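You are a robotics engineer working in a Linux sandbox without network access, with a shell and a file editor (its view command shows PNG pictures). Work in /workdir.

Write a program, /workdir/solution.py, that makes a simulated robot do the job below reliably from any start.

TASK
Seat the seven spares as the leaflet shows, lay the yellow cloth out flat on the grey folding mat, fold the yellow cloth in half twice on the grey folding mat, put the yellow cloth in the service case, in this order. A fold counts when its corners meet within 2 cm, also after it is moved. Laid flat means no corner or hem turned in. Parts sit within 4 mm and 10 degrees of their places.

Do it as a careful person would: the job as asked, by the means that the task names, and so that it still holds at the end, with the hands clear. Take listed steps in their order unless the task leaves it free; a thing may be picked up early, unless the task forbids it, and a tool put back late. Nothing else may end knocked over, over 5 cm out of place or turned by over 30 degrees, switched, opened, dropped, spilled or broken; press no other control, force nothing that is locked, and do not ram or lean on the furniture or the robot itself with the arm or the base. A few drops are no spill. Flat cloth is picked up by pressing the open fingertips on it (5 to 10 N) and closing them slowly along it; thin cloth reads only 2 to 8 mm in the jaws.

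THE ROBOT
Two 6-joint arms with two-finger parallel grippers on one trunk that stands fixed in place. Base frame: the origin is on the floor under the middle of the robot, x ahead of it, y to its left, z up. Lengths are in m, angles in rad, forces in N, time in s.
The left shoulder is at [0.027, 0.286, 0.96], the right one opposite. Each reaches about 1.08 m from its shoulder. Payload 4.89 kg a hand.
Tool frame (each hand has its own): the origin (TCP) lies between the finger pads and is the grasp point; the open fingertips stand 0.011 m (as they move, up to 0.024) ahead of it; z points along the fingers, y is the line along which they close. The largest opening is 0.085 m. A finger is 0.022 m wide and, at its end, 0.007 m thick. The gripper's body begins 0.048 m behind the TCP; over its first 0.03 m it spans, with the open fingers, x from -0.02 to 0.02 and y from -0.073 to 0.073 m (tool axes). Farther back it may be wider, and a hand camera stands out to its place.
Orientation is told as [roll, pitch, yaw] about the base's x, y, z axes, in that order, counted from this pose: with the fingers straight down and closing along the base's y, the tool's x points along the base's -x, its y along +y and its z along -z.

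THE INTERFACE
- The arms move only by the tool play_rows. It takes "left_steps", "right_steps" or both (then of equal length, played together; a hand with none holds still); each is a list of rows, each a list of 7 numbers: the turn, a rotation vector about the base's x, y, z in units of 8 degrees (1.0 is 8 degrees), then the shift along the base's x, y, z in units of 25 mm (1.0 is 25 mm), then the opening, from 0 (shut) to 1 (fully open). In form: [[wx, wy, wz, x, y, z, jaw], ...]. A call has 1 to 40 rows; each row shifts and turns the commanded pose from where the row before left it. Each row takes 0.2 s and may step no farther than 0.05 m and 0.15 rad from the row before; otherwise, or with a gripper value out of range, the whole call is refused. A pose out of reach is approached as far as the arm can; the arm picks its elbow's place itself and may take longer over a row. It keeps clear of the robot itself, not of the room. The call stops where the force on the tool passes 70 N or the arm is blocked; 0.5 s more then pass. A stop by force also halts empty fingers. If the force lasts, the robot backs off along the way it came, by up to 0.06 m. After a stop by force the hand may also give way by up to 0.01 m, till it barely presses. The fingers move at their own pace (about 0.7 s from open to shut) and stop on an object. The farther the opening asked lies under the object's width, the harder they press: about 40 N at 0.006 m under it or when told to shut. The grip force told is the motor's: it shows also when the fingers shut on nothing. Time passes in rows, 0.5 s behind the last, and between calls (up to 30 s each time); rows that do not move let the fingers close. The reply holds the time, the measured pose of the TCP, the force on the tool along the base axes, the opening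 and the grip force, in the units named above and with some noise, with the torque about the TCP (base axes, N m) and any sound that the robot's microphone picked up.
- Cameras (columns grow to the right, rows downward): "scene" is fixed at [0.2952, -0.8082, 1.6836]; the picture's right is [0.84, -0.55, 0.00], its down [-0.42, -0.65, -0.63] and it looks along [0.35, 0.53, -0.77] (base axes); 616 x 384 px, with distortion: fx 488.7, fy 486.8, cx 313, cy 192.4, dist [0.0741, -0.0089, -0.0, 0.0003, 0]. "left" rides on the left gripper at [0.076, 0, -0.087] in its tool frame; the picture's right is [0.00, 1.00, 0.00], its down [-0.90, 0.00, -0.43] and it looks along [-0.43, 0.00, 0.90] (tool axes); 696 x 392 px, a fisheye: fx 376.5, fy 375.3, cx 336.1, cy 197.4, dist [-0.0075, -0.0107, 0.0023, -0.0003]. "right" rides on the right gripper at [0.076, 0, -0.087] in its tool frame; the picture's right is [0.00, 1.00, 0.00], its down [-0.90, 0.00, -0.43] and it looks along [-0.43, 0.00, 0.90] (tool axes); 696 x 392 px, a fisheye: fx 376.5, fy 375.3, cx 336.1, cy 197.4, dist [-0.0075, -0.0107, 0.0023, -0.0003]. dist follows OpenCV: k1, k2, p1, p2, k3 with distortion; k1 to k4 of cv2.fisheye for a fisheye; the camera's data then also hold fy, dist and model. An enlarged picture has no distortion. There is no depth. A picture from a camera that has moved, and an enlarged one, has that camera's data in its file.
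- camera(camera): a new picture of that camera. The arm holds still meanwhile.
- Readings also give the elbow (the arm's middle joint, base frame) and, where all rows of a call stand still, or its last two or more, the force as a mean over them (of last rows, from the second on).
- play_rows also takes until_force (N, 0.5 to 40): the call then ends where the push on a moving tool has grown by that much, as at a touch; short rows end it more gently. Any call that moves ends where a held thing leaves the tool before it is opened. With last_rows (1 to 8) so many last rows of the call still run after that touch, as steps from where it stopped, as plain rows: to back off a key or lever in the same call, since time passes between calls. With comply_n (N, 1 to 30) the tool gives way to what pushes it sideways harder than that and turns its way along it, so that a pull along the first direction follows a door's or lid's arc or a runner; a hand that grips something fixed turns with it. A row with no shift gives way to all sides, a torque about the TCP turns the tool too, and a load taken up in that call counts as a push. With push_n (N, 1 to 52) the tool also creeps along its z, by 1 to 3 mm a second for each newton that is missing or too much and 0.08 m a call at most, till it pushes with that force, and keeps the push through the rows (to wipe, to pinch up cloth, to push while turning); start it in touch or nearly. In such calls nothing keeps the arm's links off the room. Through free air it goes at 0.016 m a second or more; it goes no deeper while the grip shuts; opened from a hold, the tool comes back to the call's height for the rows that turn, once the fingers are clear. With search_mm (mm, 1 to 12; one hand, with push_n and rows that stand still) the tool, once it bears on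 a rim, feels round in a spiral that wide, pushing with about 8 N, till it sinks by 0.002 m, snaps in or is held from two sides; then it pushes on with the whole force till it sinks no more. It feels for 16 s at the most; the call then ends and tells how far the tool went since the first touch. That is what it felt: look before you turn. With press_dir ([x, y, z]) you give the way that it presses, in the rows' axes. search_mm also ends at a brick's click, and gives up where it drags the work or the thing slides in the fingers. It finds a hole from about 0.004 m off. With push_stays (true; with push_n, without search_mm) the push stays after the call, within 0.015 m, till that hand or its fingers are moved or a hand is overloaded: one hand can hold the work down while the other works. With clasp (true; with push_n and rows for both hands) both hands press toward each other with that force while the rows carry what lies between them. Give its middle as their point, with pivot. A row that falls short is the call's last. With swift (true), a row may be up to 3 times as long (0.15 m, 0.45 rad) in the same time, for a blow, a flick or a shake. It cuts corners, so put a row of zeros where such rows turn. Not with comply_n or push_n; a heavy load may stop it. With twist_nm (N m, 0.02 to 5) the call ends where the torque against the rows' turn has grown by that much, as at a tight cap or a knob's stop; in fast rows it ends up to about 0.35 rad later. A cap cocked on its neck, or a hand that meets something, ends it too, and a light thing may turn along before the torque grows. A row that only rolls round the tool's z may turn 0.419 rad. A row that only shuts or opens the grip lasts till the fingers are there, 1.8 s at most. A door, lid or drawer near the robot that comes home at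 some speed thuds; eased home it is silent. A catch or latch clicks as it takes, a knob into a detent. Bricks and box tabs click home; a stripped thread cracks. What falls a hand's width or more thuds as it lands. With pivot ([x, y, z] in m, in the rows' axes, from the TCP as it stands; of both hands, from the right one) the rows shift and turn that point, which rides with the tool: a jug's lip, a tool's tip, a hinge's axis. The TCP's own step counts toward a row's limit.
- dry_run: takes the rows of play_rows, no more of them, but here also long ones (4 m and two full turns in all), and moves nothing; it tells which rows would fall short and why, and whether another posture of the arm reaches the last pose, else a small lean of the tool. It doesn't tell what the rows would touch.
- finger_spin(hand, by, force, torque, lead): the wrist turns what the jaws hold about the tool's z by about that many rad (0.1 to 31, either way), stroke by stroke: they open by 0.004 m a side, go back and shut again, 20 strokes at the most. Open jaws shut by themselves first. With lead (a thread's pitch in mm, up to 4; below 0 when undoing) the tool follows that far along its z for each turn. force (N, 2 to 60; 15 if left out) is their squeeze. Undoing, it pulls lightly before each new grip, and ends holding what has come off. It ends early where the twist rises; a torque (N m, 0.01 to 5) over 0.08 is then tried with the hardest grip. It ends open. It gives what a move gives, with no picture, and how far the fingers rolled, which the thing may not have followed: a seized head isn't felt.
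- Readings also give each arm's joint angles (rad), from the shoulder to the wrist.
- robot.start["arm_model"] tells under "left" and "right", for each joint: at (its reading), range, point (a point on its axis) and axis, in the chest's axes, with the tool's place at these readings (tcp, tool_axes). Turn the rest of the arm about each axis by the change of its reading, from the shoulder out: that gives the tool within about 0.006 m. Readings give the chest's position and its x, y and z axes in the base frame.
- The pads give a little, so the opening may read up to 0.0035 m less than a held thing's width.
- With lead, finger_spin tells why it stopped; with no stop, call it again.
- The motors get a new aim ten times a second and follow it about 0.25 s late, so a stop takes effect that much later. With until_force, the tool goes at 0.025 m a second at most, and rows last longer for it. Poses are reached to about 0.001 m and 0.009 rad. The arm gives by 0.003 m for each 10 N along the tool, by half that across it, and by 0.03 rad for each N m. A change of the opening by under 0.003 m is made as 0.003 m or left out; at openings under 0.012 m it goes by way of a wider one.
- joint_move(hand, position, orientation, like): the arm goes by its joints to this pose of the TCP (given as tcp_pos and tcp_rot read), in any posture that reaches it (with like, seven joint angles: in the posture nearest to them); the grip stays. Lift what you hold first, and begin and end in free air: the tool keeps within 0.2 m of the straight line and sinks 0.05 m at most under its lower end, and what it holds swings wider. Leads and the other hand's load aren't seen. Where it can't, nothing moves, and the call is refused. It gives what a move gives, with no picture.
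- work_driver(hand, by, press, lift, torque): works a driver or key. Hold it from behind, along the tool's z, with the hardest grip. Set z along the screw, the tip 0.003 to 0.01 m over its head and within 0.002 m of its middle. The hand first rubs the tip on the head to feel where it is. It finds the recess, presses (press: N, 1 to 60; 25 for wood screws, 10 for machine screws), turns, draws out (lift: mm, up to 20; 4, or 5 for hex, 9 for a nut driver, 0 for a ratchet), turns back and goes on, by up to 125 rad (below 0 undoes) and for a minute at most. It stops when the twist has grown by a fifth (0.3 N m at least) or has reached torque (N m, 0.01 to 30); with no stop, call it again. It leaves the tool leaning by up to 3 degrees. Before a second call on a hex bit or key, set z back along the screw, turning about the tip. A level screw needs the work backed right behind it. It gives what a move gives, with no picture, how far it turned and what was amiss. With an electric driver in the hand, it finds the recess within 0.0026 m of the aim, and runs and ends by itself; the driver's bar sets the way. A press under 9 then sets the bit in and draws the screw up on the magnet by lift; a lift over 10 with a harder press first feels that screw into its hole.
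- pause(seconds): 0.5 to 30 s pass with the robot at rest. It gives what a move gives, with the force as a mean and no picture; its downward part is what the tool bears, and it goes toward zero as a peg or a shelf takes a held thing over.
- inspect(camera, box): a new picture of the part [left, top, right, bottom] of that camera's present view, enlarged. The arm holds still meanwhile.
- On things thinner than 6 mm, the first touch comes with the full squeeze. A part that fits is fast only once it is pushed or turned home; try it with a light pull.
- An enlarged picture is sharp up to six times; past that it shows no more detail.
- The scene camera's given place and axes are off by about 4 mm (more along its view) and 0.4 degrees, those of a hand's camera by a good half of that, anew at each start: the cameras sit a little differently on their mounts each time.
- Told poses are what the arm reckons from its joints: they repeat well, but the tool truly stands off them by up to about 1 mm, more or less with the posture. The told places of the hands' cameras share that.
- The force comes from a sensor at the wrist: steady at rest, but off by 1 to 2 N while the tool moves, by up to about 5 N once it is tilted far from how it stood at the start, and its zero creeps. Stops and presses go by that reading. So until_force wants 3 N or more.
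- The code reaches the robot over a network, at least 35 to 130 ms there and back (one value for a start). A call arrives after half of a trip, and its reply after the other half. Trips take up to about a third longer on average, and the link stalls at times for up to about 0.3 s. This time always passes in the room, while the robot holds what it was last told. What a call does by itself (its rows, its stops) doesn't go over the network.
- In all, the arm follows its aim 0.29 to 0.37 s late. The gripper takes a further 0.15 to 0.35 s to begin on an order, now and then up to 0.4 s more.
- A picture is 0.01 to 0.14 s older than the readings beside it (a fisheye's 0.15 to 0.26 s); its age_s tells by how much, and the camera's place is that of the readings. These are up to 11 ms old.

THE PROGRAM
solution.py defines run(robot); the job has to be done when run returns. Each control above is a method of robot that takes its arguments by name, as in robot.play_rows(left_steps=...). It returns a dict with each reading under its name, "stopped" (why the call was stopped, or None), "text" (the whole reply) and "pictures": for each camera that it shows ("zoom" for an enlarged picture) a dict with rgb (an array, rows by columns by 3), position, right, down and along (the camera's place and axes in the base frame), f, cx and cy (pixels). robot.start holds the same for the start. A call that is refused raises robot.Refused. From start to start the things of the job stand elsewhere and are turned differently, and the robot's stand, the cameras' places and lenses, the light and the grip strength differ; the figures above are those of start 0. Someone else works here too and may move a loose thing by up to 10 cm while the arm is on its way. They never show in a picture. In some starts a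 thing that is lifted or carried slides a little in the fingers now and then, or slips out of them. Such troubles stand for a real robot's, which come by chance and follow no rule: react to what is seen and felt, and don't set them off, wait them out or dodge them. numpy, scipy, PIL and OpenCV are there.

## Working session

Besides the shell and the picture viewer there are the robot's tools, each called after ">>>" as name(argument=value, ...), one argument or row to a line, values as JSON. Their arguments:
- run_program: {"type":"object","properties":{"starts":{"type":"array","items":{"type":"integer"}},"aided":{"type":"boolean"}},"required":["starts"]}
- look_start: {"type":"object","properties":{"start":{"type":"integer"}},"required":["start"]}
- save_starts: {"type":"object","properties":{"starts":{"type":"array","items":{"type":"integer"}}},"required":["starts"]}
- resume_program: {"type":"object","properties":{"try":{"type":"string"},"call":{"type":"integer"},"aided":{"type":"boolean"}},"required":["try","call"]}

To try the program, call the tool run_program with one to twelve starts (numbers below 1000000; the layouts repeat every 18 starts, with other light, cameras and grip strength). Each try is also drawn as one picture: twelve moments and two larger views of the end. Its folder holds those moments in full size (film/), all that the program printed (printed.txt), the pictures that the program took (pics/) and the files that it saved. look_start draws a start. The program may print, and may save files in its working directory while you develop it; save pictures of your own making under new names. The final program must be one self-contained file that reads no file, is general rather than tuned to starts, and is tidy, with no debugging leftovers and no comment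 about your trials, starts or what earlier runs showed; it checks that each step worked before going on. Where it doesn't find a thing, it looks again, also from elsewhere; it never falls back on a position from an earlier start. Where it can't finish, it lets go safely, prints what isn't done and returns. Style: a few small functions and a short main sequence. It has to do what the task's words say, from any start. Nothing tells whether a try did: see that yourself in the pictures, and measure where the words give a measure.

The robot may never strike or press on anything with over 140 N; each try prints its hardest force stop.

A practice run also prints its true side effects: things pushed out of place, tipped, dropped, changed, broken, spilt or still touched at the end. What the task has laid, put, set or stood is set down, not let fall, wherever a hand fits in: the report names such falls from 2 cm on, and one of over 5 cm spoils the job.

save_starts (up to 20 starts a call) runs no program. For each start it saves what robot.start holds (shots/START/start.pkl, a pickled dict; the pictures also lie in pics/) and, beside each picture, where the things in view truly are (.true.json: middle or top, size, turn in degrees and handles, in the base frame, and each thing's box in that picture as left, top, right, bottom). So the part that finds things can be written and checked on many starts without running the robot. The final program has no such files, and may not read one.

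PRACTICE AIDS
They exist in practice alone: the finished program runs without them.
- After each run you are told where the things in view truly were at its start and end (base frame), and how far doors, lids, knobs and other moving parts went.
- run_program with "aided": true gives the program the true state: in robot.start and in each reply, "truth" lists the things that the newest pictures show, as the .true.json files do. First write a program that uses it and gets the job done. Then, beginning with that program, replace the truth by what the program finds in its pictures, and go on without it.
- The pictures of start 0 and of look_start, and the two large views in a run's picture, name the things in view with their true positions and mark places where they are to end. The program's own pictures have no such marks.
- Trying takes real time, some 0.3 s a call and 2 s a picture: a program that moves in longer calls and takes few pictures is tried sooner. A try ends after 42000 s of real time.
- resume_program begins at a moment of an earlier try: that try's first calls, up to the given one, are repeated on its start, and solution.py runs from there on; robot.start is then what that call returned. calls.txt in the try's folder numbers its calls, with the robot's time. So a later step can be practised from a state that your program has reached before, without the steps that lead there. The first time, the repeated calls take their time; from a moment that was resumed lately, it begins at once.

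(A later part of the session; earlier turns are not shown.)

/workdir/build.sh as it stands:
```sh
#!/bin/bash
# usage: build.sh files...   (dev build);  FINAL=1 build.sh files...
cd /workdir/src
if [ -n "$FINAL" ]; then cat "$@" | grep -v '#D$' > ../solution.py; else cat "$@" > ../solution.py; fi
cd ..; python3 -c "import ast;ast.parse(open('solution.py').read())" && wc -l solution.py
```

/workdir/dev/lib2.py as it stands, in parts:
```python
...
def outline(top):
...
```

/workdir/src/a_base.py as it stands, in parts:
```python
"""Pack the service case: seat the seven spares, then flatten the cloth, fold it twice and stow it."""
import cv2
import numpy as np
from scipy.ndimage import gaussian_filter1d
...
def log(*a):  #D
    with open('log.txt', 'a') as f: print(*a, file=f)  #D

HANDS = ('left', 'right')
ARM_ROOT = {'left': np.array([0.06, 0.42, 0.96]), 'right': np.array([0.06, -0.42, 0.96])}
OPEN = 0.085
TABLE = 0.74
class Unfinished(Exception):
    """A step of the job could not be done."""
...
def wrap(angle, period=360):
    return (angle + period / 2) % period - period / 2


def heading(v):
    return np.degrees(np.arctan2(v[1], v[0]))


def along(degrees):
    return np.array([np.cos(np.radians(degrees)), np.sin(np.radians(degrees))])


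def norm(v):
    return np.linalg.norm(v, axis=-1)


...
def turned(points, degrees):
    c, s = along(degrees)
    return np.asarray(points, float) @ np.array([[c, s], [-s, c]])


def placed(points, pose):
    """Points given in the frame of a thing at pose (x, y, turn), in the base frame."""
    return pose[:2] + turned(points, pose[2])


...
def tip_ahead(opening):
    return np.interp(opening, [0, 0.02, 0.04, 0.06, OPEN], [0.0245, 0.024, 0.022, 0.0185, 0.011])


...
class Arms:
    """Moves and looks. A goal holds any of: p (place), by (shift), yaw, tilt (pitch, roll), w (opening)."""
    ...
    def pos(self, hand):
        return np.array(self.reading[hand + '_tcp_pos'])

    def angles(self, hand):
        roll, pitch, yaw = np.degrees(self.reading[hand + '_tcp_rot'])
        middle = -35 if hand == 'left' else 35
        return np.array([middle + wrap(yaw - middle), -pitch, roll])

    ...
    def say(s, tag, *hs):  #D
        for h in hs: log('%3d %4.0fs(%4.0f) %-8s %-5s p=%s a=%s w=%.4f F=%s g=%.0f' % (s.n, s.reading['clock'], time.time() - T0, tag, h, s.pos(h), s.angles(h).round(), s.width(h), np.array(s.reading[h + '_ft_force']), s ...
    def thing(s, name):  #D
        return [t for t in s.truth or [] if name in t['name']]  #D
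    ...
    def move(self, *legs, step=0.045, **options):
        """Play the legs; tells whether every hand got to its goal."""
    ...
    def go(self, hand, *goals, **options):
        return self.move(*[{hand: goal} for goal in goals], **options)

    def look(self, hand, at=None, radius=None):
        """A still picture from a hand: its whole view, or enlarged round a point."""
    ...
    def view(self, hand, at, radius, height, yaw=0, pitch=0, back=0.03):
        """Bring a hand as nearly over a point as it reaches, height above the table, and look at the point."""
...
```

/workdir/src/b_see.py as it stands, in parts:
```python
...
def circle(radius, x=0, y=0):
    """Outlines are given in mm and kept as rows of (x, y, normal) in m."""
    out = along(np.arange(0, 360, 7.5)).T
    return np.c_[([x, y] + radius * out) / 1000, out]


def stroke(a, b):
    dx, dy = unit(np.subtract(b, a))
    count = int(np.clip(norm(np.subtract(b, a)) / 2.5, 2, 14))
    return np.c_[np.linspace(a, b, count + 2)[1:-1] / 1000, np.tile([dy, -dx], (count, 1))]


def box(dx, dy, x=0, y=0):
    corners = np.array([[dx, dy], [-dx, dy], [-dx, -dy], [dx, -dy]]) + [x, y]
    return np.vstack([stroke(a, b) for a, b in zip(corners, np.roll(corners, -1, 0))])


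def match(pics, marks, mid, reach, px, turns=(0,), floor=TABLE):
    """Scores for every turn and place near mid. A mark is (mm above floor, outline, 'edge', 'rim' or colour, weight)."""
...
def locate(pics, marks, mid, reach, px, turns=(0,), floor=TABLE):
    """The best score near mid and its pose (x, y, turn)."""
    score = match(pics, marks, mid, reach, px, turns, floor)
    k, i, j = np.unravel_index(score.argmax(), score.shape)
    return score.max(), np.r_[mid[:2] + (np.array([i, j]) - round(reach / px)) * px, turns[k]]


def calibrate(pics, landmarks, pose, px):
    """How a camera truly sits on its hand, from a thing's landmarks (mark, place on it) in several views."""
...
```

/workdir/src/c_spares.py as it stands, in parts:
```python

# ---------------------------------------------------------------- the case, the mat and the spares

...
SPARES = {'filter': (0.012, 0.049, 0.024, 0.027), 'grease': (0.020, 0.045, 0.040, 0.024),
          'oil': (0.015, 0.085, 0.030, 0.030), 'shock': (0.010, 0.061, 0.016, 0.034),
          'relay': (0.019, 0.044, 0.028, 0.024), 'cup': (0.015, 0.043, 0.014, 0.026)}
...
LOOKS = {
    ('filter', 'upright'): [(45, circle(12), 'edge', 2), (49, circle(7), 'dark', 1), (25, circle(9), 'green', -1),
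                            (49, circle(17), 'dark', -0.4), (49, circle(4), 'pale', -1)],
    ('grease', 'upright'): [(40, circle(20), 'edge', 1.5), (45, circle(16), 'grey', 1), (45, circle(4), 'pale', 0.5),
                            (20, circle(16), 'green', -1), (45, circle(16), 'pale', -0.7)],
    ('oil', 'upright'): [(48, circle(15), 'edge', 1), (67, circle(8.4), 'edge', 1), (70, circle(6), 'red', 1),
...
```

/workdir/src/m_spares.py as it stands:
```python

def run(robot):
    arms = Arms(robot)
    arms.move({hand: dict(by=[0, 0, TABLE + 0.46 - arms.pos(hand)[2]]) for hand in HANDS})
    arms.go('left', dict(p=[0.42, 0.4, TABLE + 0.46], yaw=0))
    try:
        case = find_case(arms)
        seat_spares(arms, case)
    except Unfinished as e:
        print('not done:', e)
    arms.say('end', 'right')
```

View /workdir/start0/pics/000_scene.png

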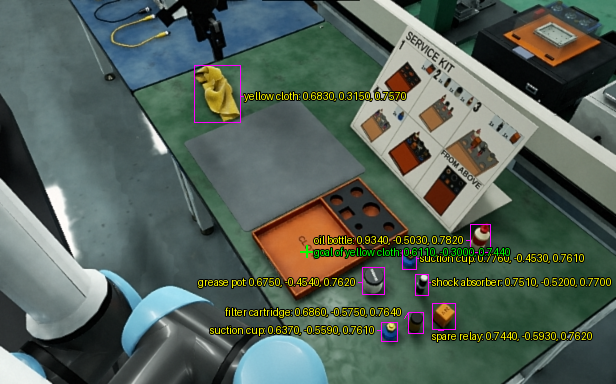

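```bash
cd /workdir; cp src/c_spares.py /tmp/tables.py; python3 - <<'E'
t = open('/tmp/tables.py').read()
t = t.replace("the case, the mat and the spares", "finding the mat, the case and the spares")
t += '''# The leaflet's order, with each pocket's place on the case (mm) and its outline.
POCKETS = [('filter', (122.5, -62), circle(13.4)), ('grease', (119.5, 0), circle(21.4)),
           ('oil', (122.5, 62), circle(16.4)), ('shock', (64.5, -24), circle(9.4)),
           ('relay', (64.5, 23), box(15.4, 15.4)), ('cup', (66.5, -69), circle(16.4)), ('cup', (66.5, 69), circle(16.4))]
FOAM = [(19, shape + np.r_[spot, 0, 0] / 1000, 'rim', 1) for _, spot, shape in POCKETS]
CASE = [(22, box(152, 96), 'edge', 2), (10, box(70, 70, -59), 'orange', 1),
        (19, stroke((94, -80), (94, 80)), 'dark', 1), (0, box(175, 119), 'orange', -1)]
MAT = [(2, box(178, 178), 'edge', 1), (2, box(165, 165), 'grey', 1), (2, box(165, 165), 'green', -0.5),
       (0, box(190, 190), 'green', 0.5)]
MAT_TOP, CASE_FLOOR, FOAM_TOP = TABLE + 0.002, TABLE + 0.004, TABLE + 0.019
Spare = namedtuple('Spare', 'name pose state floor', defaults=('upright', TABLE))


def search(arms, hand, marks, name):
    """Find a large thing from high up, from elsewhere if the first view does not show it."""
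    side = 1 if hand == 'left' else -1
    for x, y in (0.42, 0.25), (0.6, 0.2), (0.5, 0.45), (0.55, 0.02):
        arms.go(hand, dict(p=[x, side * y, TABLE + 0.46], yaw=0))
        score, pose = locate([arms.look(hand)], marks, np.array([x + 0.2, side * y]), 0.45, 0.003, range(-30, 31, 5))
        log('   search', name, score, pose)  #D
        if score > 0.6:
            return pose
    raise Unfinished(f'the {name} was not found')


def find_mat(arms):
    """Find the mat and calibrate the left camera on its corners."""
    mat = search(arms, 'left', MAT, 'folding mat')
    pics = [arms.view('left', np.r_[mat[:2], MAT_TOP], 0.27, height, yaw, back=0.06)
            for height, yaw in ((0.36, 0), (0.36, 90), (0.22, 90), (0.22, -90), (0.36, -90))]
    _, mat = locate(pics, MAT[:1], mat, 0.015, 0.001, mat[2] + np.arange(-3, 3.1, 0.5))
    corners = [((2, np.vstack([stroke((-15 * a, 0), (-70 * a, 0)), stroke((0, -15 * b), (0, -70 * b))]), 'edge', 1),
                0.1775 * np.array([a, b])) for a in (1, -1) for b in (1, -1)]
    arms.mount['left'], mat = calibrate(pics, corners, mat, 0.0004)
    log('   mat', mat, [t['top'] for t in arms.thing('mat')])  #D
    return mat


def pocket(k, case):
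    return np.r_[placed(np.divide(POCKETS[k][1], 1000), case), case[2]]


def foam_view(arms, case, height=0.17, yaw=0):
    return arms.view('right', np.r_[placed([0.094, 0], case), FOAM_TOP], 0.12, height, yaw, back=0)


def sight_case(pic, case, filled=0):
    """The case's pose from its rim and empty pockets, or None if they are not about where they were."""
    marks = FOAM[filled:] + [(24, box(152, 96), 'edge', 1)]
    score, rough = locate([pic], marks, case, 0.03, 0.0008, case[2] + np.arange(-6, 6.1, 1))
    _, pose = locate([pic], marks, rough, 0.003, 0.00025, rough[2] + np.arange(-1.2, 1.3, 0.2))
    log('   case', round(score, 2), pose)  #D
    return pose if score > 0.4 else None


def find_case(arms, filled=0, case=None):
    """The case's pose; it is searched for if it is not where it last stood."""
    for yaw in 0, -90, 90, 0:
        rough = search(arms, 'right', CASE, 'service case') if case is None else case
        case = sight_case(foam_view(arms, rough, yaw=yaw), rough, filled)
        if case is not None:
            return case
    raise Unfinished('the pockets of the case were not found')


def calibrate_on_case(arms, case):
    pics = [foam_view(arms, case, height, yaw) for height, yaw in ((0.14, 0), (0.14, -90), (0.28, -90), (0.28, 90), (0.14, 90))]
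    landmarks = [((19, shape, 'rim', 1), np.divide(spot, 1000)) for _, spot, shape in POCKETS]
    arms.mount['right'], case = calibrate(pics, landmarks, case, 0.0002)
    return case


def turns_of(name, state, step):
    return np.arange(0, 360 if state == 'lying' else 90 if name == 'relay' else 1, step)


def spot_spares(arms, case, filled, mid, names, fallen=False):
    """Likely places of the named spares, best first, from three views round mid; fallen also seeks toppled ones."""
    pics = [arms.view('right', np.r_[mid + [dx, dy], TABLE], 0.27, 0.38, yaw, 5)
            for dx, dy, yaw in ((0.04, 0.05, 55), (-0.04, 0, 0), (0.04, -0.02, -55))]
    pickle.dump((pics, mid, case, names, arms.truth), open('fs_%03d.pkl' % arms.n, 'wb'))  #D
    px, half = (0.0015, 180) if fallen else (0.0012, 300)
    grid = mid + np.dstack(np.mgrid[-half:half + 1, -half:half + 1]) * px
    ahead = turned(grid - case[:2], -case[2])[..., 0]
    free = (match(pics, [(0, circle(30), 'green', 1)], mid, half * px, px)[0] > 0.3) | (fallen & (abs(ahead) < 0.19))
    for k in range(filled):
        free &= norm(grid - pocket(k, case)[:2]) > 0.018
    scores = {name: np.max([match(pics, marks, mid, half * px, px, turns_of(*kind, 15), floor).max(0)
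                            for kind, marks in LOOKS.items() if kind[0] == name and (fallen or kind[1] == 'upright')
                            for floor in (TABLE, FOAM_TOP)[:1 + fallen]], 0) for name in set(names)}
    found, names = [], list(names)
    while names:
        name = max(names, key=lambda name: (scores[name] * free).max())
        best = np.unravel_index((scores[name] * free).argmax(), free.shape)
        log('   spare', name, scores[name][best].round(2), grid[best])  #D
        if scores[name][best] > (0.3 if fallen else 0.4):
            found.append(Spare(name, np.r_[grid[best], 0]))
            free &= norm(grid - grid[best]) > 0.025
        names.remove(name)
    return found


def examine(arms, name, at, case):
    """The named spare near a point, exactly, from two close views; None if it is not there."""
    pics = [arms.view('right', np.r_[at[:2], TABLE + 0.03], 0.07, 0.17, yaw, back=0) for yaw in (-50, 50)]
    in_case = (abs(turned(at[:2] - case[:2], -case[2])) < [0.155, 0.1]).all()
    fits = [(*locate(pics, marks, at, 0.021, 0.0007, turns_of(*kind, 9), floor), kind, floor)
            for kind, marks in LOOKS.items() for floor in ((CASE_FLOOR, FOAM_TOP) if in_case else (TABLE,))]
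    score, pose, kind, floor = max(fits, key=lambda fit: fit[0] + 0.06 * (fit[2][0] == name))
    turns = pose[2] + np.arange(-6, 6.1, 1.5) if len(turns_of(*kind, 9)) > 1 else (0,)
    _, pose = locate(pics, LOOKS[kind], pose, 0.002, 0.00025, turns, floor)
    log('   examine', arms.n, name, pose, floor, ['%s %s %.2f' % (*f[2], f[0]) for f in sorted(fits, key=lambda f: -f[0])[:3]], [((t['centre'][:2] - pose[:2]) * 1000, t['tilt']) for t in arms.thing(name) if norm(t['centre'][:2] - pose[:2]) < 0.04])  #D
    return Spare(name, pose, kind[1], floor) if score > 0.4 and kind[0] == name else None


def find_spare(arms, k, case, loose):
    """The spare for pocket k: among the loose ones already spotted, or else wherever it may have fallen."""
    name = POCKETS[k][0]
    for spare in [spare for spare in loose if spare.name == name]:
        if spare := examine(arms, name, spare.pose, case):
            return spare
    last = arms.lost[:2] if arms.lost is not None else placed([0.03, -0.23], case)
    for mid in last, *placed([[0.03, -0.23], [0.03, 0.1], [0.03, -0.5], [0.28, -0.3], [0.03, 0.4]], case):
        for spare in spot_spares(arms, case, k, mid, [name] * 3, fallen=True):
            if spare := examine(arms, name, spare.pose, case):
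                return spare
    raise Unfinished(f'the {name} was not found')


# ---------------------------------------------------------------- seating the spares

def grip_height(name, floor):
    return floor + SPARES[name][3] + tip_ahead(SPARES[name][2])


def clearance(name, at, yaw, gap, others):
    """The least room between the hand, opened by gap round a spare, and the other spares."""
    _, _, width, tips = SPARES[name]
    room = 0.02
    for other in others:
        radius, height = SPARES[other.name][:2]
        x, y = abs(turned(other.pose[:2] - at[:2], -yaw))
        for z in np.linspace(0, height, 18):
            if z > tips - 0.004:
                r = min(radius, 0.008) if z > 0.058 or (other.name == 'cup' and z > 0.024) else radius
                out = (width + gap) / 2 + np.interp(z - tips, [0, 0.02, 0.04, 0.06], [0.008, 0.011, 0.026, 0.05])
                thick = np.interp(z - tips, [0.025, 0.04], [0.012, 0.02])
                room = min(room, norm([max(x - thick, 0), max(y - min(out, 0.073), 0)]) - r)
    return room


def best_yaw(name, pose, gap, others, case):
    """The hand's yaw with the most room; beyond the case the hand keeps its narrow side to the leaflet."""
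    yaws = wrap(pose[2], 90) + np.array([-90, 0, 90]) if name == 'relay' else np.arange(-90, 91, 10)
    bias = 0.0002 if turned(pose[:2] - case[:2], -case[2])[0] > 0.17 else 0.00002
    return max(yaws[abs(yaws) < 105], key=lambda yaw: clearance(name, pose, yaw, gap, others) - bias * abs(yaw))


def holds(arms, name):
    return abs(arms.width('right') - SPARES[name][2]) < 0.0045


def let_go(arms, gap=0.008):
    arms.go('right', dict(w=min(OPEN, arms.width('right') + gap + 0.002)))
    arms.go('right', dict(by=[0, 0, 0.09]), step=0.02)


def lower(arms, at, z, **goal):
    """Lower the right hand until it feels something; gives how far over z that is."""
    arms.go('right', dict(p=[*at, z - 0.008], **goal), step=0.002, until_force=4)
    return arms.pos('right')[2] - z


def pick(arms, spare, others, case):
    """Grip a standing spare; tells whether it is in the hand."""
    name, pose, _, floor = spare
    _, height, width, _ = SPARES[name]
    yaw = best_yaw(name, pose, 0.018, others, case)
    arms.go('right', dict(p=[*pose[:2], TABLE + 0.15], yaw=yaw, w=width + 0.018),
            dict(p=[*pose[:2], floor + min(height, 0.055) + 0.03]), step=0.03)
    pic = arms.look('right', np.r_[pose[:2], floor + 0.04], 0.04)
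    still_there, _ = locate([pic], LOOKS[name, 'upright'], pose, 0.004, 0.0004, (pose[2],), floor)
    log('   still %.2f' % still_there)  #D
    if still_there > 0.15 and arms.go('right', dict(p=[*pose[:2], grip_height(name, floor)]), step=0.005, until_force=5):
        arms.go('right', dict(w=width - 0.012))
        arms.say('grip', 'right')  #D
        if holds(arms, name):
            return True
    let_go(arms)
    return False


def carry(arms, name, to, yaw, others, floor):
    """Carry the held spare over a point, as low as the case and the other spares allow; tells whether it is still held."""
    start = arms.pos('right')[:2]
    detours = [(start + to) / 2 + r * along(a) for r in (0, 0.04, 0.08) for a in range(90, 271, 45)]

    def needed(via):
        path = np.vstack([np.linspace(start, via, 30), np.linspace(via, to, 30)])
        tops = [other.floor + SPARES[other.name][1] for other in others
                if norm(path - other.pose[:2]).min() < SPARES[name][0] + SPARES[other.name][0] + 0.006]
        brushed = [other.floor + SPARES[other.name][1] - SPARES[name][3] for other in others
                   if norm(path - other.pose[:2]).min() < SPARES[name][2] / 2 + SPARES[other.name][0] + 0.03]
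        return max([TABLE + 0.024, floor, *tops, *brushed]) + 0.012

    via = min(detours, key=needed)
    z = grip_height(name, needed(via))
    log('   carry foot %.3f' % (needed(via) - TABLE), via - (start + to) / 2)  #D
    for goal in dict(p=[*start, z]), dict(p=[*via, z], yaw=yaw), dict(p=[*to, z]):
        arms.go('right', goal, step=0.022)
        if not holds(arms, name):
            arms.lost = arms.pos('right')
            arms.say('LOST', 'right')  #D
            return False
    return True


def load(arms):
    """The force and torque on the right hand, at rest."""
    readings = [arms.robot.pause(seconds=0.5) for _ in range(2)]
    arms.n += 2  #D
    return np.mean([[r['right_mean force'], r['right_wrist_torque']] for r in readings], 0)


def insert(arms, name, at):
    """Lower the held spare into its pocket. Where it lands on the rim, the wrist's torque tells on which side."""
    z = grip_height(name, CASE_FLOOR)
    spots = at + np.array([r * along(a) for r, n in ((0, 1), (0.0017, 6), (0.0034, 12)) for a in np.arange(n) * 360 / n])
    odds = -norm(spots - at) / 0.002
    for _ in range(5):
        spot = spots[odds.argmax()]
        arms.go('right', dict(p=[*spot, z + 0.024]), step=0.015)
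        free = load(arms)
        high = lower(arms, spot, z)
        arms.say('down %.1f' % (high * 1000), 'right')  #D
        if high > 0.003 and holds(arms, name):
            arms.move({'right': {}, 'n': 6}, push_n=7, push_stays=True)
            force, torque = load(arms) - free
            contact = (np.array([-torque[1], torque[0]]) - (z - CASE_FLOOR) * force[:2]) / max(force[2], 5)
            arms.say('push %.1f' % ((arms.pos('right')[2] - z) * 1000), 'right'); log('     lever', contact * 1000)  #D
            if name == 'filter' or norm(contact) < 0.004:
                arms.move({'right': {}, 'n': 6}, push_n=25)
                arms.say('firm %.1f' % ((arms.pos('right')[2] - z) * 1000), 'right')  #D
            odds -= 10 * (norm(spots - spot) < 0.001) + (spots - spot) @ contact / (norm(spots - spot) + 0.001) / 0.005
        if not holds(arms, name):
            arms.lost = arms.pos('right')
            return False
        if arms.pos('right')[2] - z < 0.0095:
            return True
    return False


def press_home(arms, name, at):
    """Press a spare to the floor of its pocket with the shut fingers; tells whether its top ends at the right height."""
    z = CASE_FLOOR + SPARES[name][1] + tip_ahead(0)
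    arms.go('right', dict(p=[*at, z + 0.035], w=0), dict(p=[*at, z + 0.016]), step=0.015)
    high = lower(arms, at, z)
    for force in 20, 35, 50:
        arms.say('top %.1f' % (high * 1000), 'right')  #D
        if high > 0.0015:
            arms.move({'right': {}, 'n': 8}, push_n=force)
            arms.go('right', dict(p=[*at, z + high + 0.003]))
            high = lower(arms, at, z)
        else: break  #D
    arms.go('right', dict(by=[0, 0, 0.06]), step=0.02)
    return -0.005 < high < 0.003


def seat(arms, k, spare, others, case):
    """Bring a standing spare into pocket k; tells whether it sits."""
    name, target = spare.name, pocket(k, case)
    if norm(spare.pose[:2] - target[:2]) < 0.003 and spare.floor == CASE_FLOOR:
        return press_home(arms, name, target[:2])
    if not pick(arms, spare, others, case):
        return False
    home_yaw = arms.angles('right')[0]
    yaw = best_yaw(name, target, 0.008, others, case)
    inserted = carry(arms, name, target[:2], yaw, others, spare.floor) and insert(arms, name, target[:2])
    if not inserted and holds(arms, name) and carry(arms, name, spare.pose[:2], home_yaw, others, FOAM_TOP):
        lower(arms, spare.pose[:2], grip_height(name, spare.floor) - 0.005)
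    let_go(arms)
    return inserted and press_home(arms, name, target[:2])


def fetch(arms, spare, bench):
    """Lay a fallen spare on the bench, a free spot of the mat, with its top along the bench's heading."""
    name, pose, state, floor = spare
    radius, height, _, _ = SPARES[name]
    tips = 0.004 if state == 'lying' else height - 0.018
    yaw = wrap(pose[2], 180)
    z = tips + tip_ahead(2 * radius)
    arms.go('right', dict(p=[*pose[:2], TABLE + 0.15], yaw=yaw, w=2 * radius + 0.016), dict(p=[*pose[:2], floor + z + 0.05]))
    arms.go('right', dict(p=[*pose[:2], floor + z]), step=0.004, until_force=5)
    arms.go('right', dict(w=0))
    arms.say('fetch', 'right')  #D
    if arms.width('right') > 0.006:
        top = TABLE + z + 0.1 - 0.06 * (norm(pose[:2] - bench[:2]) < 0.12)
        arms.go('right', dict(p=[*pose[:2], top]), dict(p=[*bench[:2], top], yaw=bench[2] + abs(wrap(yaw - pose[2]))),
                dict(p=[*bench[:2], MAT_TOP + z + 0.02]), step=0.025)
        lower(arms, bench[:2], MAT_TOP + z)
    arms.lost = arms.pos('right')
    let_go(arms, 0.02)


def roll_over(arms, spare, yaw):
    """Turn a spare on the bench by a quarter turn: an inverted one onto its side, a lying one onto its foot."""
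    name, pose, state, _ = spare
    radius, height, _, _ = SPARES[name]
    if state == 'lying':
        yaw, low, high = wrap(pose[2]), max(0.026, radius + 0.008), 0.036
        at = placed([high - height / 2, 0], pose)
        end = at
    else:
        yaw, low, high = yaw + wrap(pose[2] - yaw, 90) * (name == 'relay'), 0.036, radius + 0.012
        at, end = placed([0.012, 0], np.r_[pose[:2], yaw]), pose[:2]
    arms.go('right', dict(p=[*at, TABLE + 0.13], yaw=yaw, tilt=(-50, 0), w=2 * radius + 0.02),
            dict(p=[*at, MAT_TOP + low + 0.04], tilt=(-50, 0)))
    arms.go('right', dict(p=[*at, MAT_TOP + low], tilt=(-50, 0)), step=0.004, until_force=5)
    arms.go('right', dict(w=0))
    arms.say('roll', 'right')  #D
    arms.go('right', dict(by=[0, 0, 0.025]), dict(p=[*end, MAT_TOP + 0.06], tilt=(40, 0)), step=0.015)
    lower(arms, end, MAT_TOP + high, tilt=(40, 0))
    arms.say('rolled', 'right')  #D
    arms.lost = arms.pos('right')
    let_go(arms, 0.03)


def seat_spares(arms, mat, case):
    """Seat the spares in the leaflet's order, standing up any that has fallen; gives the case's last pose."""
    bench = placed([-0.05, -0.07], mat)
    bench = np.r_[bench, heading(bench - ARM_ROOT['right'][:2]) - 90]
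    loose = []
    for k, (name, _, _) in enumerate(POCKETS):
        seated = [Spare(POCKETS[j][0], pocket(j, case), floor=CASE_FLOOR) for j in range(k)]
        for attempt in range(10):
            if arms.lost is not None:
                loose = [Spare(name, arms.lost)]
            elif attempt or not any(spare.name == name for spare in loose):
                loose = spot_spares(arms, case, k, placed([0.03, -0.23], case), [pocket[0] for pocket in POCKETS[k:]])
            spare = find_spare(arms, k, case, loose)
        else:
            raise Unfinished(f'the {name} could not be seated')
    return case
'''
open('src/c_spares.py', 'w').write(t)
E
```

```text
(no output)
```

```bash
cd /workdir; python3 - <<'E'
t = open('src/c_spares.py').read()
a = t.index('def find_spare(arms'); b = t.index('# ---------------------------------------------------------------- seating')
t = t[:a] + '''def find_spare(arms, k, case, guesses):
    """The spare for pocket k: at one of the guessed places, or else wherever it may have fallen or been moved."""
    name = POCKETS[k][0]
    areas = [guess[:2] for guess in guesses[:1]] + [*placed([[0.03, -0.23], [0.03, 0.1], [0.03, -0.5], [0.28, -0.3], [0.03, 0.4]], case)]
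    wider = (spare.pose for mid in areas for spare in spot_spares(arms, case, k, mid, [name] * 3, fallen=True))
    for at in chain(guesses, wider):
        spare = examine(arms, name, at, case)
        if spare and all(norm(spare.pose[:2] - pocket(j, case)[:2]) > 0.008 for j in range(k)):
            return spare
    raise Unfinished(f'the {name} was not found')


''' + t[b:]
t = t.replace("            arms.lost = arms.pos('right')\n", "").replace("    arms.lost = arms.pos('right')\n", "")
t = t.replace('''        if not holds(arms, name):
            return False
        if arms.pos('right')[2] - z < 0.0095:
            return True
''', '''        if not holds(arms, name) or arms.pos('right')[2] - z < 0.0095:
            return holds(arms, name)
''')
a = t.index("    loose = []\n    for k, (name")
t = t[:a] + '''    loose = []
    for k, (name, _, _) in enumerate(POCKETS):
        for attempt in range(10):
            guesses = [arms.pos('right')] if attempt else []
            if attempt or not any(other.name == name for other in loose):
                loose = spot_spares(arms, case, k, placed([0.03, -0.23], case), [wanted for wanted, _, _ in POCKETS[k:]])
            spare = find_spare(arms, k, case, guesses + [other.pose for other in loose if other.name == name])
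            loose = [other for other in loose if norm(other.pose[:2] - spare.pose[:2]) > 0.02]
            if spare.state == 'upright':
                seated = [Spare(POCKETS[j][0], pocket(j, case), floor=CASE_FLOOR) for j in range(k)]
                sits = seat(arms, k, spare, loose + seated, case)
                log('SEAT', k, name, attempt, sits)  #D
                if sits:
                    break
            elif norm(spare.pose[:2] - bench[:2]) < 0.05 and (spare.state == 'inverted' or abs(wrap(spare.pose[2] - bench[2])) < 30):
                roll_over(arms, spare, bench[2])
            else:
                fetch(arms, spare, bench)
        else:
            raise Unfinished(f'the {name} could not be seated')
        case = find_case(arms, k + 1, case)
    return case
'''
t = t.replace("""            spare = find_spare(arms, k""", """                case = find_case(arms, k, case) if attempt else case
            spare = find_spare(arms, k""")
open('src/c_spares.py', 'w').write(t)
t = open('src/a_base.py').read()
t = t.replace('import cv2\n', 'from collections import namedtuple\nfrom itertools import chain\n\nimport cv2\n')
open('src/a_base.py', 'w').write(t)
open('src/m_spares.py', 'w').write('''

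def run(robot):
    arms = Arms(robot)
    arms.move({hand: dict(by=[0, 0, TABLE + 0.46 - arms.pos(hand)[2]]) for hand in HANDS})
    try:
        arms.go('right', dict(p=[0.35, -0.55, TABLE + 0.46], yaw=0))
        mat = find_mat(arms)
        arms.go('left', dict(p=[0.35, 0.6, TABLE + 0.42], yaw=0))
        case = calibrate_on_case(arms, find_case(arms))
        seat_spares(arms, mat, case)
    except Unfinished as e:
        print('not done:', e)
    arms.say('end', 'right')  #D
''')
E
./build.sh a_base.py b_see.py c_spares.py m_spares.py
```

```text
718 solution.py
```

>>> run_program(
  starts=[1,4,13,17,22,23,25,26],
  aided=true,
)

```text
start 1: the program ran to its end; ended at 851 s after 494 calls; force stops 0; side effects: none; picture: runs/021_start1/film.png
truly, at the start (base frame, m): oil bottle middle [0.94, -0.318, 0.782], turned -106.0 degrees; grease pot middle [0.653, -0.298, 0.762], turned 153.0 degrees; filter cartridge middle [0.619, -0.382, 0.764], turned -80.0 degrees; spare relay middle [0.674, -0.489, 0.762], turned -115.0 degrees; shock absorber middle [0.721, -0.434, 0.77], turned 25.0 degrees; suction cup middle [0.855, -0.425, 0.761], turned -136.0 degrees; suction cup middle [0.769, -0.311, 0.761], turned -42.0 degrees; yellow cloth middle [0.759, 0.424, 0.756], its own corners [[0.757, 0.506, 0.741], [0.727, 0.438, 0.742], [0.779, 0.29, 0.743], [0.815, 0.422, 0.741]], 22% lying open; grey folding mat top [0.788, 0.143, 0.742], turned -90.0 degrees; case top [0.711, -0.15, 0.744], turned -90.0 degrees; service case middle [0.77, -0.15, 0.752], turned -90.0 degrees
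truly, at the end (base frame, m): oil bottle middle [0.894, -0.084, 0.786], turned -166.0 degrees; grease pot middle [0.89, -0.146, 0.766], turned 103.0 degrees; filter cartridge middle [0.893, -0.209, 0.769], turned -78.0 degrees; spare relay middle [0.835, -0.124, 0.766], turned 0.0 degrees; shock absorber middle [0.834, -0.171, 0.774], turned 24.0 degrees; suction cup middle [0.731, 0.085, 0.755], turned 46.0 degrees; suction cup middle [0.836, -0.215, 0.765], turned -131.0 degrees; yellow cloth middle [0.759, 0.424, 0.756], its own corners [[0.757, 0.506, 0.741], [0.727, 0.438, 0.742], [0.779, 0.29, 0.743], [0.815, 0.422, 0.741]], 22% lying open; grey folding mat top [0.788, 0.143, 0.742], turned -90.0 degrees; case top [0.712, -0.148, 0.744], turned -90.0 degrees; service case middle [0.771, -0.148, 0.752], turned -90.0 degrees; leaflet middle [1.109, -0.19, 0.873], turned -98.0 degrees
not done: the cup could not be seated

start 4: the program ran to its end; ended at 378 s after 248 calls; force stops 0; side effects: none; picture: runs/021_start4/film.png
truly, at the start (base frame, m): oil bottle middle [0.587, -0.482, 0.782], turned -54.0 degrees; grease pot middle [0.892, -0.469, 0.762], turned 78.0 degrees; filter cartridge middle [0.785, -0.481, 0.764], turned -173.0 degrees; spare relay middle [0.793, -0.647, 0.762], turned -53.0 degrees; shock absorber middle [0.735, -0.557, 0.77], turned -1.0 degrees; suction cup middle [0.668, -0.472, 0.761], turned 156.0 degrees; suction cup middle [0.657, -0.666, 0.761], turned 96.0 degrees; yellow cloth middle [0.782, 0.294, 0.756], its own corners [[0.777, 0.376, 0.741], [0.751, 0.291, 0.742], [0.762, 0.162, 0.743], [0.717, 0.314, 0.746]], 24% lying open; grey folding mat top [0.738, -0.007, 0.742], turned -90.0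 degrees; case top [0.661, -0.3, 0.744], turned -90.0 degrees; service case middle [0.72, -0.3, 0.752], turned -90.0 degrees
truly, at the end (base frame, m): oil bottle middle [0.843, -0.238, 0.786], turned -113.0 degrees; grease pot middle [0.839, -0.3, 0.766], turned 27.0 degrees; filter cartridge middle [0.842, -0.363, 0.769], turned -173.0 degrees; spare relay middle [0.785, -0.279, 0.766], turned 180.0 degrees; shock absorber middle [0.783, -0.325, 0.774], turned -2.0 degrees; suction cup middle [0.786, -0.233, 0.765], turned 156.0 degrees; suction cup middle [0.787, -0.37, 0.765], turned 6.0 degrees; yellow cloth middle [0.782, 0.294, 0.756], its own corners [[0.777, 0.376, 0.741], [0.751, 0.291, 0.742], [0.762, 0.162, 0.743], [0.717, 0.314, 0.746]], 24% lying open; grey folding mat top [0.738, -0.007, 0.742], turned -90.0 degrees; case top [0.661, -0.301, 0.744], turned -90.0 degrees; service case middle [0.72, -0.301, 0.752], turned -90.0 degrees; leaflet middle [1.071, -0.297, 0.873], turned -80.0 degrees

start 13: the program ran to its end; ended at 446 s after 289 calls; force stops 0; side effects: none; picture: runs/021_start13/film.png
truly, at the start (base frame, m): oil bottle middle [0.629, -0.302, 0.782], turned 110.0 degrees; grease pot middle [0.757, -0.445, 0.762], turned -88.0 degrees; filter cartridge middle [0.938, -0.156, 0.764], turned -130.0 degrees; spare relay middle [0.847, -0.306, 0.762], turned -53.0 degrees; shock absorber middle [0.693, -0.402, 0.77], turned -120.0 degrees; suction cup middle [0.921, -0.241, 0.761], turned -131.0 degrees; suction cup middle [0.77, -0.298, 0.761], turned 11.0 degrees; yellow cloth middle [0.667, 0.476, 0.757], its own corners [[0.698, 0.539, 0.741], [0.663, 0.471, 0.741], [0.618, 0.352, 0.748], [0.591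, 0.523, 0.741]], 27% lying open; grey folding mat top [0.738, 0.193, 0.742], turned -90.0 degrees; case top [0.661, -0.1, 0.744], turned -90.0 degrees; service case middle [0.72, -0.1, 0.752], turned -90.0 degrees
truly, at the end (base frame, m): oil bottle middle [0.629, -0.302, 0.782], turned 110.0 degrees; grease pot middle [0.757, -0.445, 0.762], turned -88.0 degrees; filter cartridge middle [0.953, -0.202, 0.752], turned 80.0 degrees; spare relay middle [0.847, -0.306, 0.762], turned -53.0 degrees; shock absorber middle [0.693, -0.402, 0.77], turned -120.0 degrees; suction cup middle [0.921, -0.241, 0.761], turned -131.0 degrees; suction cup middle [0.77, -0.298, 0.761], turned 11.0 degrees; yellow cloth middle [0.667, 0.476, 0.757], its own corners [[0.698, 0.539, 0.741], [0.663, 0.471, 0.741], [0.618, 0.352, 0.748], [0.591, 0.523, 0.741]], 27% lying open; grey folding mat top [0.738, 0.193, 0.742], turned -90.0 degrees; case top [0.661, -0.101, 0.744], turned -90.0 degrees; service case middle [0.72, -0.101, 0.752], turned -90.0 degrees; leaflet middle [1.079, -0.041, 0.873], turned -87.0 degrees
not done: the filter could not be seated

start 17: the program ran to its end; ended at 460 s after 290 calls; force stops 0; side effects: none; picture: runs/021_start17/film.png
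truly, at the start (base frame, m): oil bottle middle [0.477, -0.294, 0.782], turned -4.0 degrees; grease pot middle [0.381, -0.353, 0.762], turned -58.0 degrees; filter cartridge middle [0.485, -0.496, 0.764], turned 82.0 degrees; spare relay middle [0.562, -0.474, 0.762], turned 3.0 degrees; shock absorber middle [0.65, -0.379, 0.77], turned -166.0 degrees; suction cup middle [0.568, -0.39, 0.761], turned 111.0 degrees; suction cup middle [0.623, -0.282, 0.761], turned -71.0 degrees; yellow cloth middle [0.442, 0.478, 0.756], its own corners [[0.406, 0.552, 0.741], [0.406, 0.464, 0.743], [0.455, 0.348, 0.741], [0.505, 0.466, 0.747]], 23% lying open; grey folding mat top [0.488, 0.143, 0.742], turned -90.0 degrees; case top [0.411, -0.15, 0.744], turned -90.0 degrees; service case middle [0.47, -0.15, 0.752], turned -90.0 degrees; leaflet middle [0.81, -0.159, 0.873], turned -91.0 degrees
truly, at the end (base frame, m): oil bottle middle [0.592, -0.087, 0.786], turned -64.0 degrees; grease pot middle [0.588, -0.149, 0.766], turned -109.0 degrees; filter cartridge middle [0.592, -0.212, 0.769], turned 80.0 degrees; spare relay middle [0.535, -0.127, 0.766], turned 90.0 degrees; shock absorber middle [0.533, -0.174, 0.774], turned -166.0 degrees; suction cup middle [0.536, -0.082, 0.765], turned 111.0 degrees; suction cup middle [0.537, -0.218, 0.765], turned -162.0 degrees; yellow cloth middle [0.442, 0.478, 0.756], its own corners [[0.406, 0.552, 0.741], [0.406, 0.464, 0.743], [0.455, 0.348, 0.741], [0.505, 0.466, 0.747]], 23% lying open; grey folding mat top [0.488, 0.143, 0.742], turned -90.0 degrees; case top [0.411, -0.15, 0.744], turned -90.0 degrees; service case middle [0.47, -0.15, 0.752], turned -90.0 degrees; leaflet middle [0.81, -0.159, 0.873], turned -91.0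 degrees

start 22: the program ran to its end; ended at 413 s after 257 calls; force stops 0; side effects: none; picture: runs/021_start22/film.png
truly, at the start (base frame, m): oil bottle middle [0.587, -0.482, 0.782], turned -54.0 degrees; grease pot middle [0.892, -0.469, 0.762], turned 78.0 degrees; filter cartridge middle [0.785, -0.481, 0.764], turned -173.0 degrees; spare relay middle [0.793, -0.647, 0.762], turned -53.0 degrees; shock absorber middle [0.735, -0.557, 0.77], turned -1.0 degrees; suction cup middle [0.668, -0.472, 0.761], turned 156.0 degrees; suction cup middle [0.657, -0.666, 0.761], turned 96.0 degrees; yellow cloth middle [0.782, 0.294, 0.756], its own corners [[0.777, 0.376, 0.741], [0.751, 0.291, 0.742], [0.762, 0.162, 0.743], [0.717, 0.314, 0.746]], 24% lying open; grey folding mat top [0.738, -0.007, 0.742], turned -90.0 degrees; case top [0.661, -0.3, 0.744], turned -90.0 degrees
truly, at the end (base frame, m): oil bottle middle [0.841, -0.238, 0.786], turned -114.0 degrees; grease pot middle [0.838, -0.3, 0.766], turned 30.0 degrees; filter cartridge middle [0.842, -0.363, 0.769], turned -172.0 degrees; spare relay middle [0.784, -0.279, 0.766], turned -180.0 degrees; shock absorber middle [0.784, -0.326, 0.774], turned -1.0 degrees; suction cup middle [0.786, -0.233, 0.765], turned 154.0 degrees; suction cup middle [0.786, -0.371, 0.765], turned 5.0 degrees; yellow cloth middle [0.782, 0.294, 0.756], its own corners [[0.777, 0.376, 0.741], [0.751, 0.291, 0.742], [0.762, 0.162, 0.743], [0.717, 0.314, 0.746]], 24% lying open; grey folding mat top [0.738, -0.007, 0.742], turned -90.0 degrees; case top [0.661, -0.301, 0.744], turned -90.0 degrees; service case middle [0.72, -0.301, 0.752], turned -90.0 degrees; leaflet middle [1.071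, -0.297, 0.873], turned -80.0 degrees

start 23: the program ran to its end; ended at 386 s after 244 calls; force stops 0; side effects: none; picture: runs/021_start23/film.png
truly, at the start (base frame, m): oil bottle middle [0.745, -0.353, 0.782], turned -79.0 degrees; grease pot middle [0.556, -0.467, 0.762], turned -44.0 degrees; filter cartridge middle [0.623, -0.359, 0.764], turned -164.0 degrees; spare relay middle [0.72, -0.419, 0.762], turned -159.0 degrees; shock absorber middle [0.656, -0.448, 0.77], turned -2.0 degrees; suction cup middle [0.812, -0.382, 0.761], turned -62.0 degrees; suction cup middle [0.687, -0.347, 0.761], turned 118.0 degrees; yellow cloth middle [0.692, 0.316, 0.759], its own corners [[0.726, 0.387, 0.741], [0.675, 0.313, 0.742], [0.617, 0.207, 0.743], [0.639, 0.377, 0.745]], 27% lying open; grey folding mat top [0.688, 0.093, 0.742], turned -90.0 degrees; case top [0.611, -0.2, 0.744], turned -90.0 degrees; service case middle [0.67, -0.2, 0.752], turned -90.0 degrees; leaflet middle [0.985, -0.148, 0.873], turned -90.0 degrees
truly, at the end (base frame, m): oil bottle middle [0.792, -0.138, 0.786], turned -159.0 degrees; grease pot middle [0.789, -0.201, 0.766], turned -94.0 degrees; filter cartridge middle [0.792, -0.263, 0.768], turned -164.0 degrees; spare relay middle [0.734, -0.177, 0.766], turned -90.0 degrees; shock absorber middle [0.734, -0.225, 0.774], turned -2.0 degrees; suction cup middle [0.736, -0.132, 0.765], turned -63.0 degrees; suction cup middle [0.735, -0.27, 0.765], turned 29.0 degrees; yellow cloth middle [0.692, 0.316, 0.759], its own corners [[0.726, 0.387, 0.741], [0.675, 0.313, 0.742], [0.617, 0.207, 0.743], [0.639, 0.377, 0.745]], 27% lying open; grey folding mat top [0.688, 0.093, 0.742], turned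 -90.0 degrees; case top [0.611, -0.2, 0.744], turned -90.0 degrees; service case middle [0.67, -0.2, 0.752], turned -90.0 degrees; leaflet middle [0.985, -0.148, 0.873], turned -90.0 degrees

start 25: the program ran to its end; ended at 563 s after 321 calls; force stops 0; side effects: none; picture: runs/021_start25/film.png
truly, at the start (base frame, m): oil bottle middle [0.706, -0.586, 0.782], turned 12.0 degrees; grease pot middle [0.834, -0.428, 0.762], turned 146.0 degrees; filter cartridge middle [0.678, -0.408, 0.764], turned -180.0 degrees; spare relay middle [0.714, -0.457, 0.762], turned 127.0 degrees; shock absorber middle [0.579, -0.393, 0.77], turned -14.0 degrees; suction cup middle [0.63, -0.455, 0.761], turned 70.0 degrees; suction cup middle [0.784, -0.562, 0.761], turned -161.0 degrees; yellow cloth middle [0.682, 0.306, 0.756], its own corners [[0.669, 0.399, 0.741], [0.664, 0.311, 0.741], [0.666, 0.165, 0.743], [0.779, 0.339, 0.741]], 31% lying open; grey folding mat top [0.738, 0.043, 0.742], turned -90.0 degrees; case top [0.661, -0.25, 0.744], turned -90.0 degrees; service case middle [0.72, -0.25, 0.752], turned -90.0 degrees
truly, at the end (base frame, m): oil bottle middle [0.706, -0.586, 0.782], turned 12.0 degrees; grease pot middle [0.834, -0.428, 0.762], turned 146.0 degrees; filter cartridge middle [0.686, -0.028, 0.754], turned -148.0 degrees; spare relay middle [0.714, -0.457, 0.762], turned 127.0 degrees; shock absorber middle [0.579, -0.393, 0.77], turned -14.0 degrees; suction cup middle [0.63, -0.455, 0.761], turned 70.0 degrees; suction cup middle [0.784, -0.562, 0.761], turned -161.0 degrees; yellow cloth middle [0.682, 0.306, 0.756], its own corners [[0.669, 0.399, 0.741], [0.664, 0.311, 0.741], [0.666, 0.165, 0.743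], [0.779, 0.339, 0.741]], 31% lying open; grey folding mat top [0.738, 0.043, 0.742], turned -90.0 degrees; case top [0.661, -0.25, 0.744], turned -90.0 degrees; service case middle [0.72, -0.25, 0.752], turned -90.0 degrees; leaflet middle [1.076, -0.16, 0.873], turned -85.0 degrees
not done: the filter could not be seated

start 26: the program ran to its end; ended at 388 s after 247 calls; force stops 0; side effects: none; picture: runs/021_start26/film.png
truly, at the start (base frame, m): oil bottle middle [0.915, -0.437, 0.782], turned -35.0 degrees; grease pot middle [0.866, -0.615, 0.762], turned 156.0 degrees; filter cartridge middle [0.664, -0.47, 0.764], turned -76.0 degrees; spare relay middle [0.787, -0.508, 0.762], turned 1.0 degrees; shock absorber middle [0.716, -0.5, 0.77], turned 161.0 degrees; suction cup middle [0.672, -0.546, 0.761], turned 86.0 degrees; suction cup middle [0.764, -0.58, 0.761], turned 141.0 degrees; yellow cloth middle [0.816, 0.244, 0.756], its own corners [[0.833, 0.31, 0.741], [0.793, 0.242, 0.742], [0.776, 0.12, 0.749], [0.844, 0.247, 0.774]], 20% lying open; grey folding mat top [0.788, -0.007, 0.742], turned -90.0 degrees; case top [0.711, -0.3, 0.744], turned -90.0 degrees; service case middle [0.77, -0.3, 0.752], turned -90.0 degrees
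truly, at the end (base frame, m): oil bottle middle [0.891, -0.239, 0.786], turned -96.0 degrees; grease pot middle [0.887, -0.299, 0.766], turned 105.0 degrees; filter cartridge middle [0.892, -0.364, 0.768], turned -106.0 degrees; spare relay middle [0.832, -0.279, 0.766], turned -90.0 degrees; shock absorber middle [0.833, -0.325, 0.774], turned 161.0 degrees; suction cup middle [0.835, -0.232, 0.765], turned 85.0 degrees; suction cup middle [0.836, -0.371, 0.765], turned 52.0 degrees; yellow cloth middle [0.816, 0.244, 0.756], its own corners [[0.833, 0.31, 0.741], [0.793, 0.242, 0.742], [0.776, 0.12, 0.749], [0.844, 0.247, 0.774]], 20% lying open; grey folding mat top [0.788, -0.007, 0.742], turned -90.0 degrees; case top [0.71, -0.301, 0.744], turned -90.0 degrees; service case middle [0.769, -0.301, 0.752], turned -90.0 degrees; leaflet middle [1.098, -0.283, 0.873], turned -93.0 degrees
```

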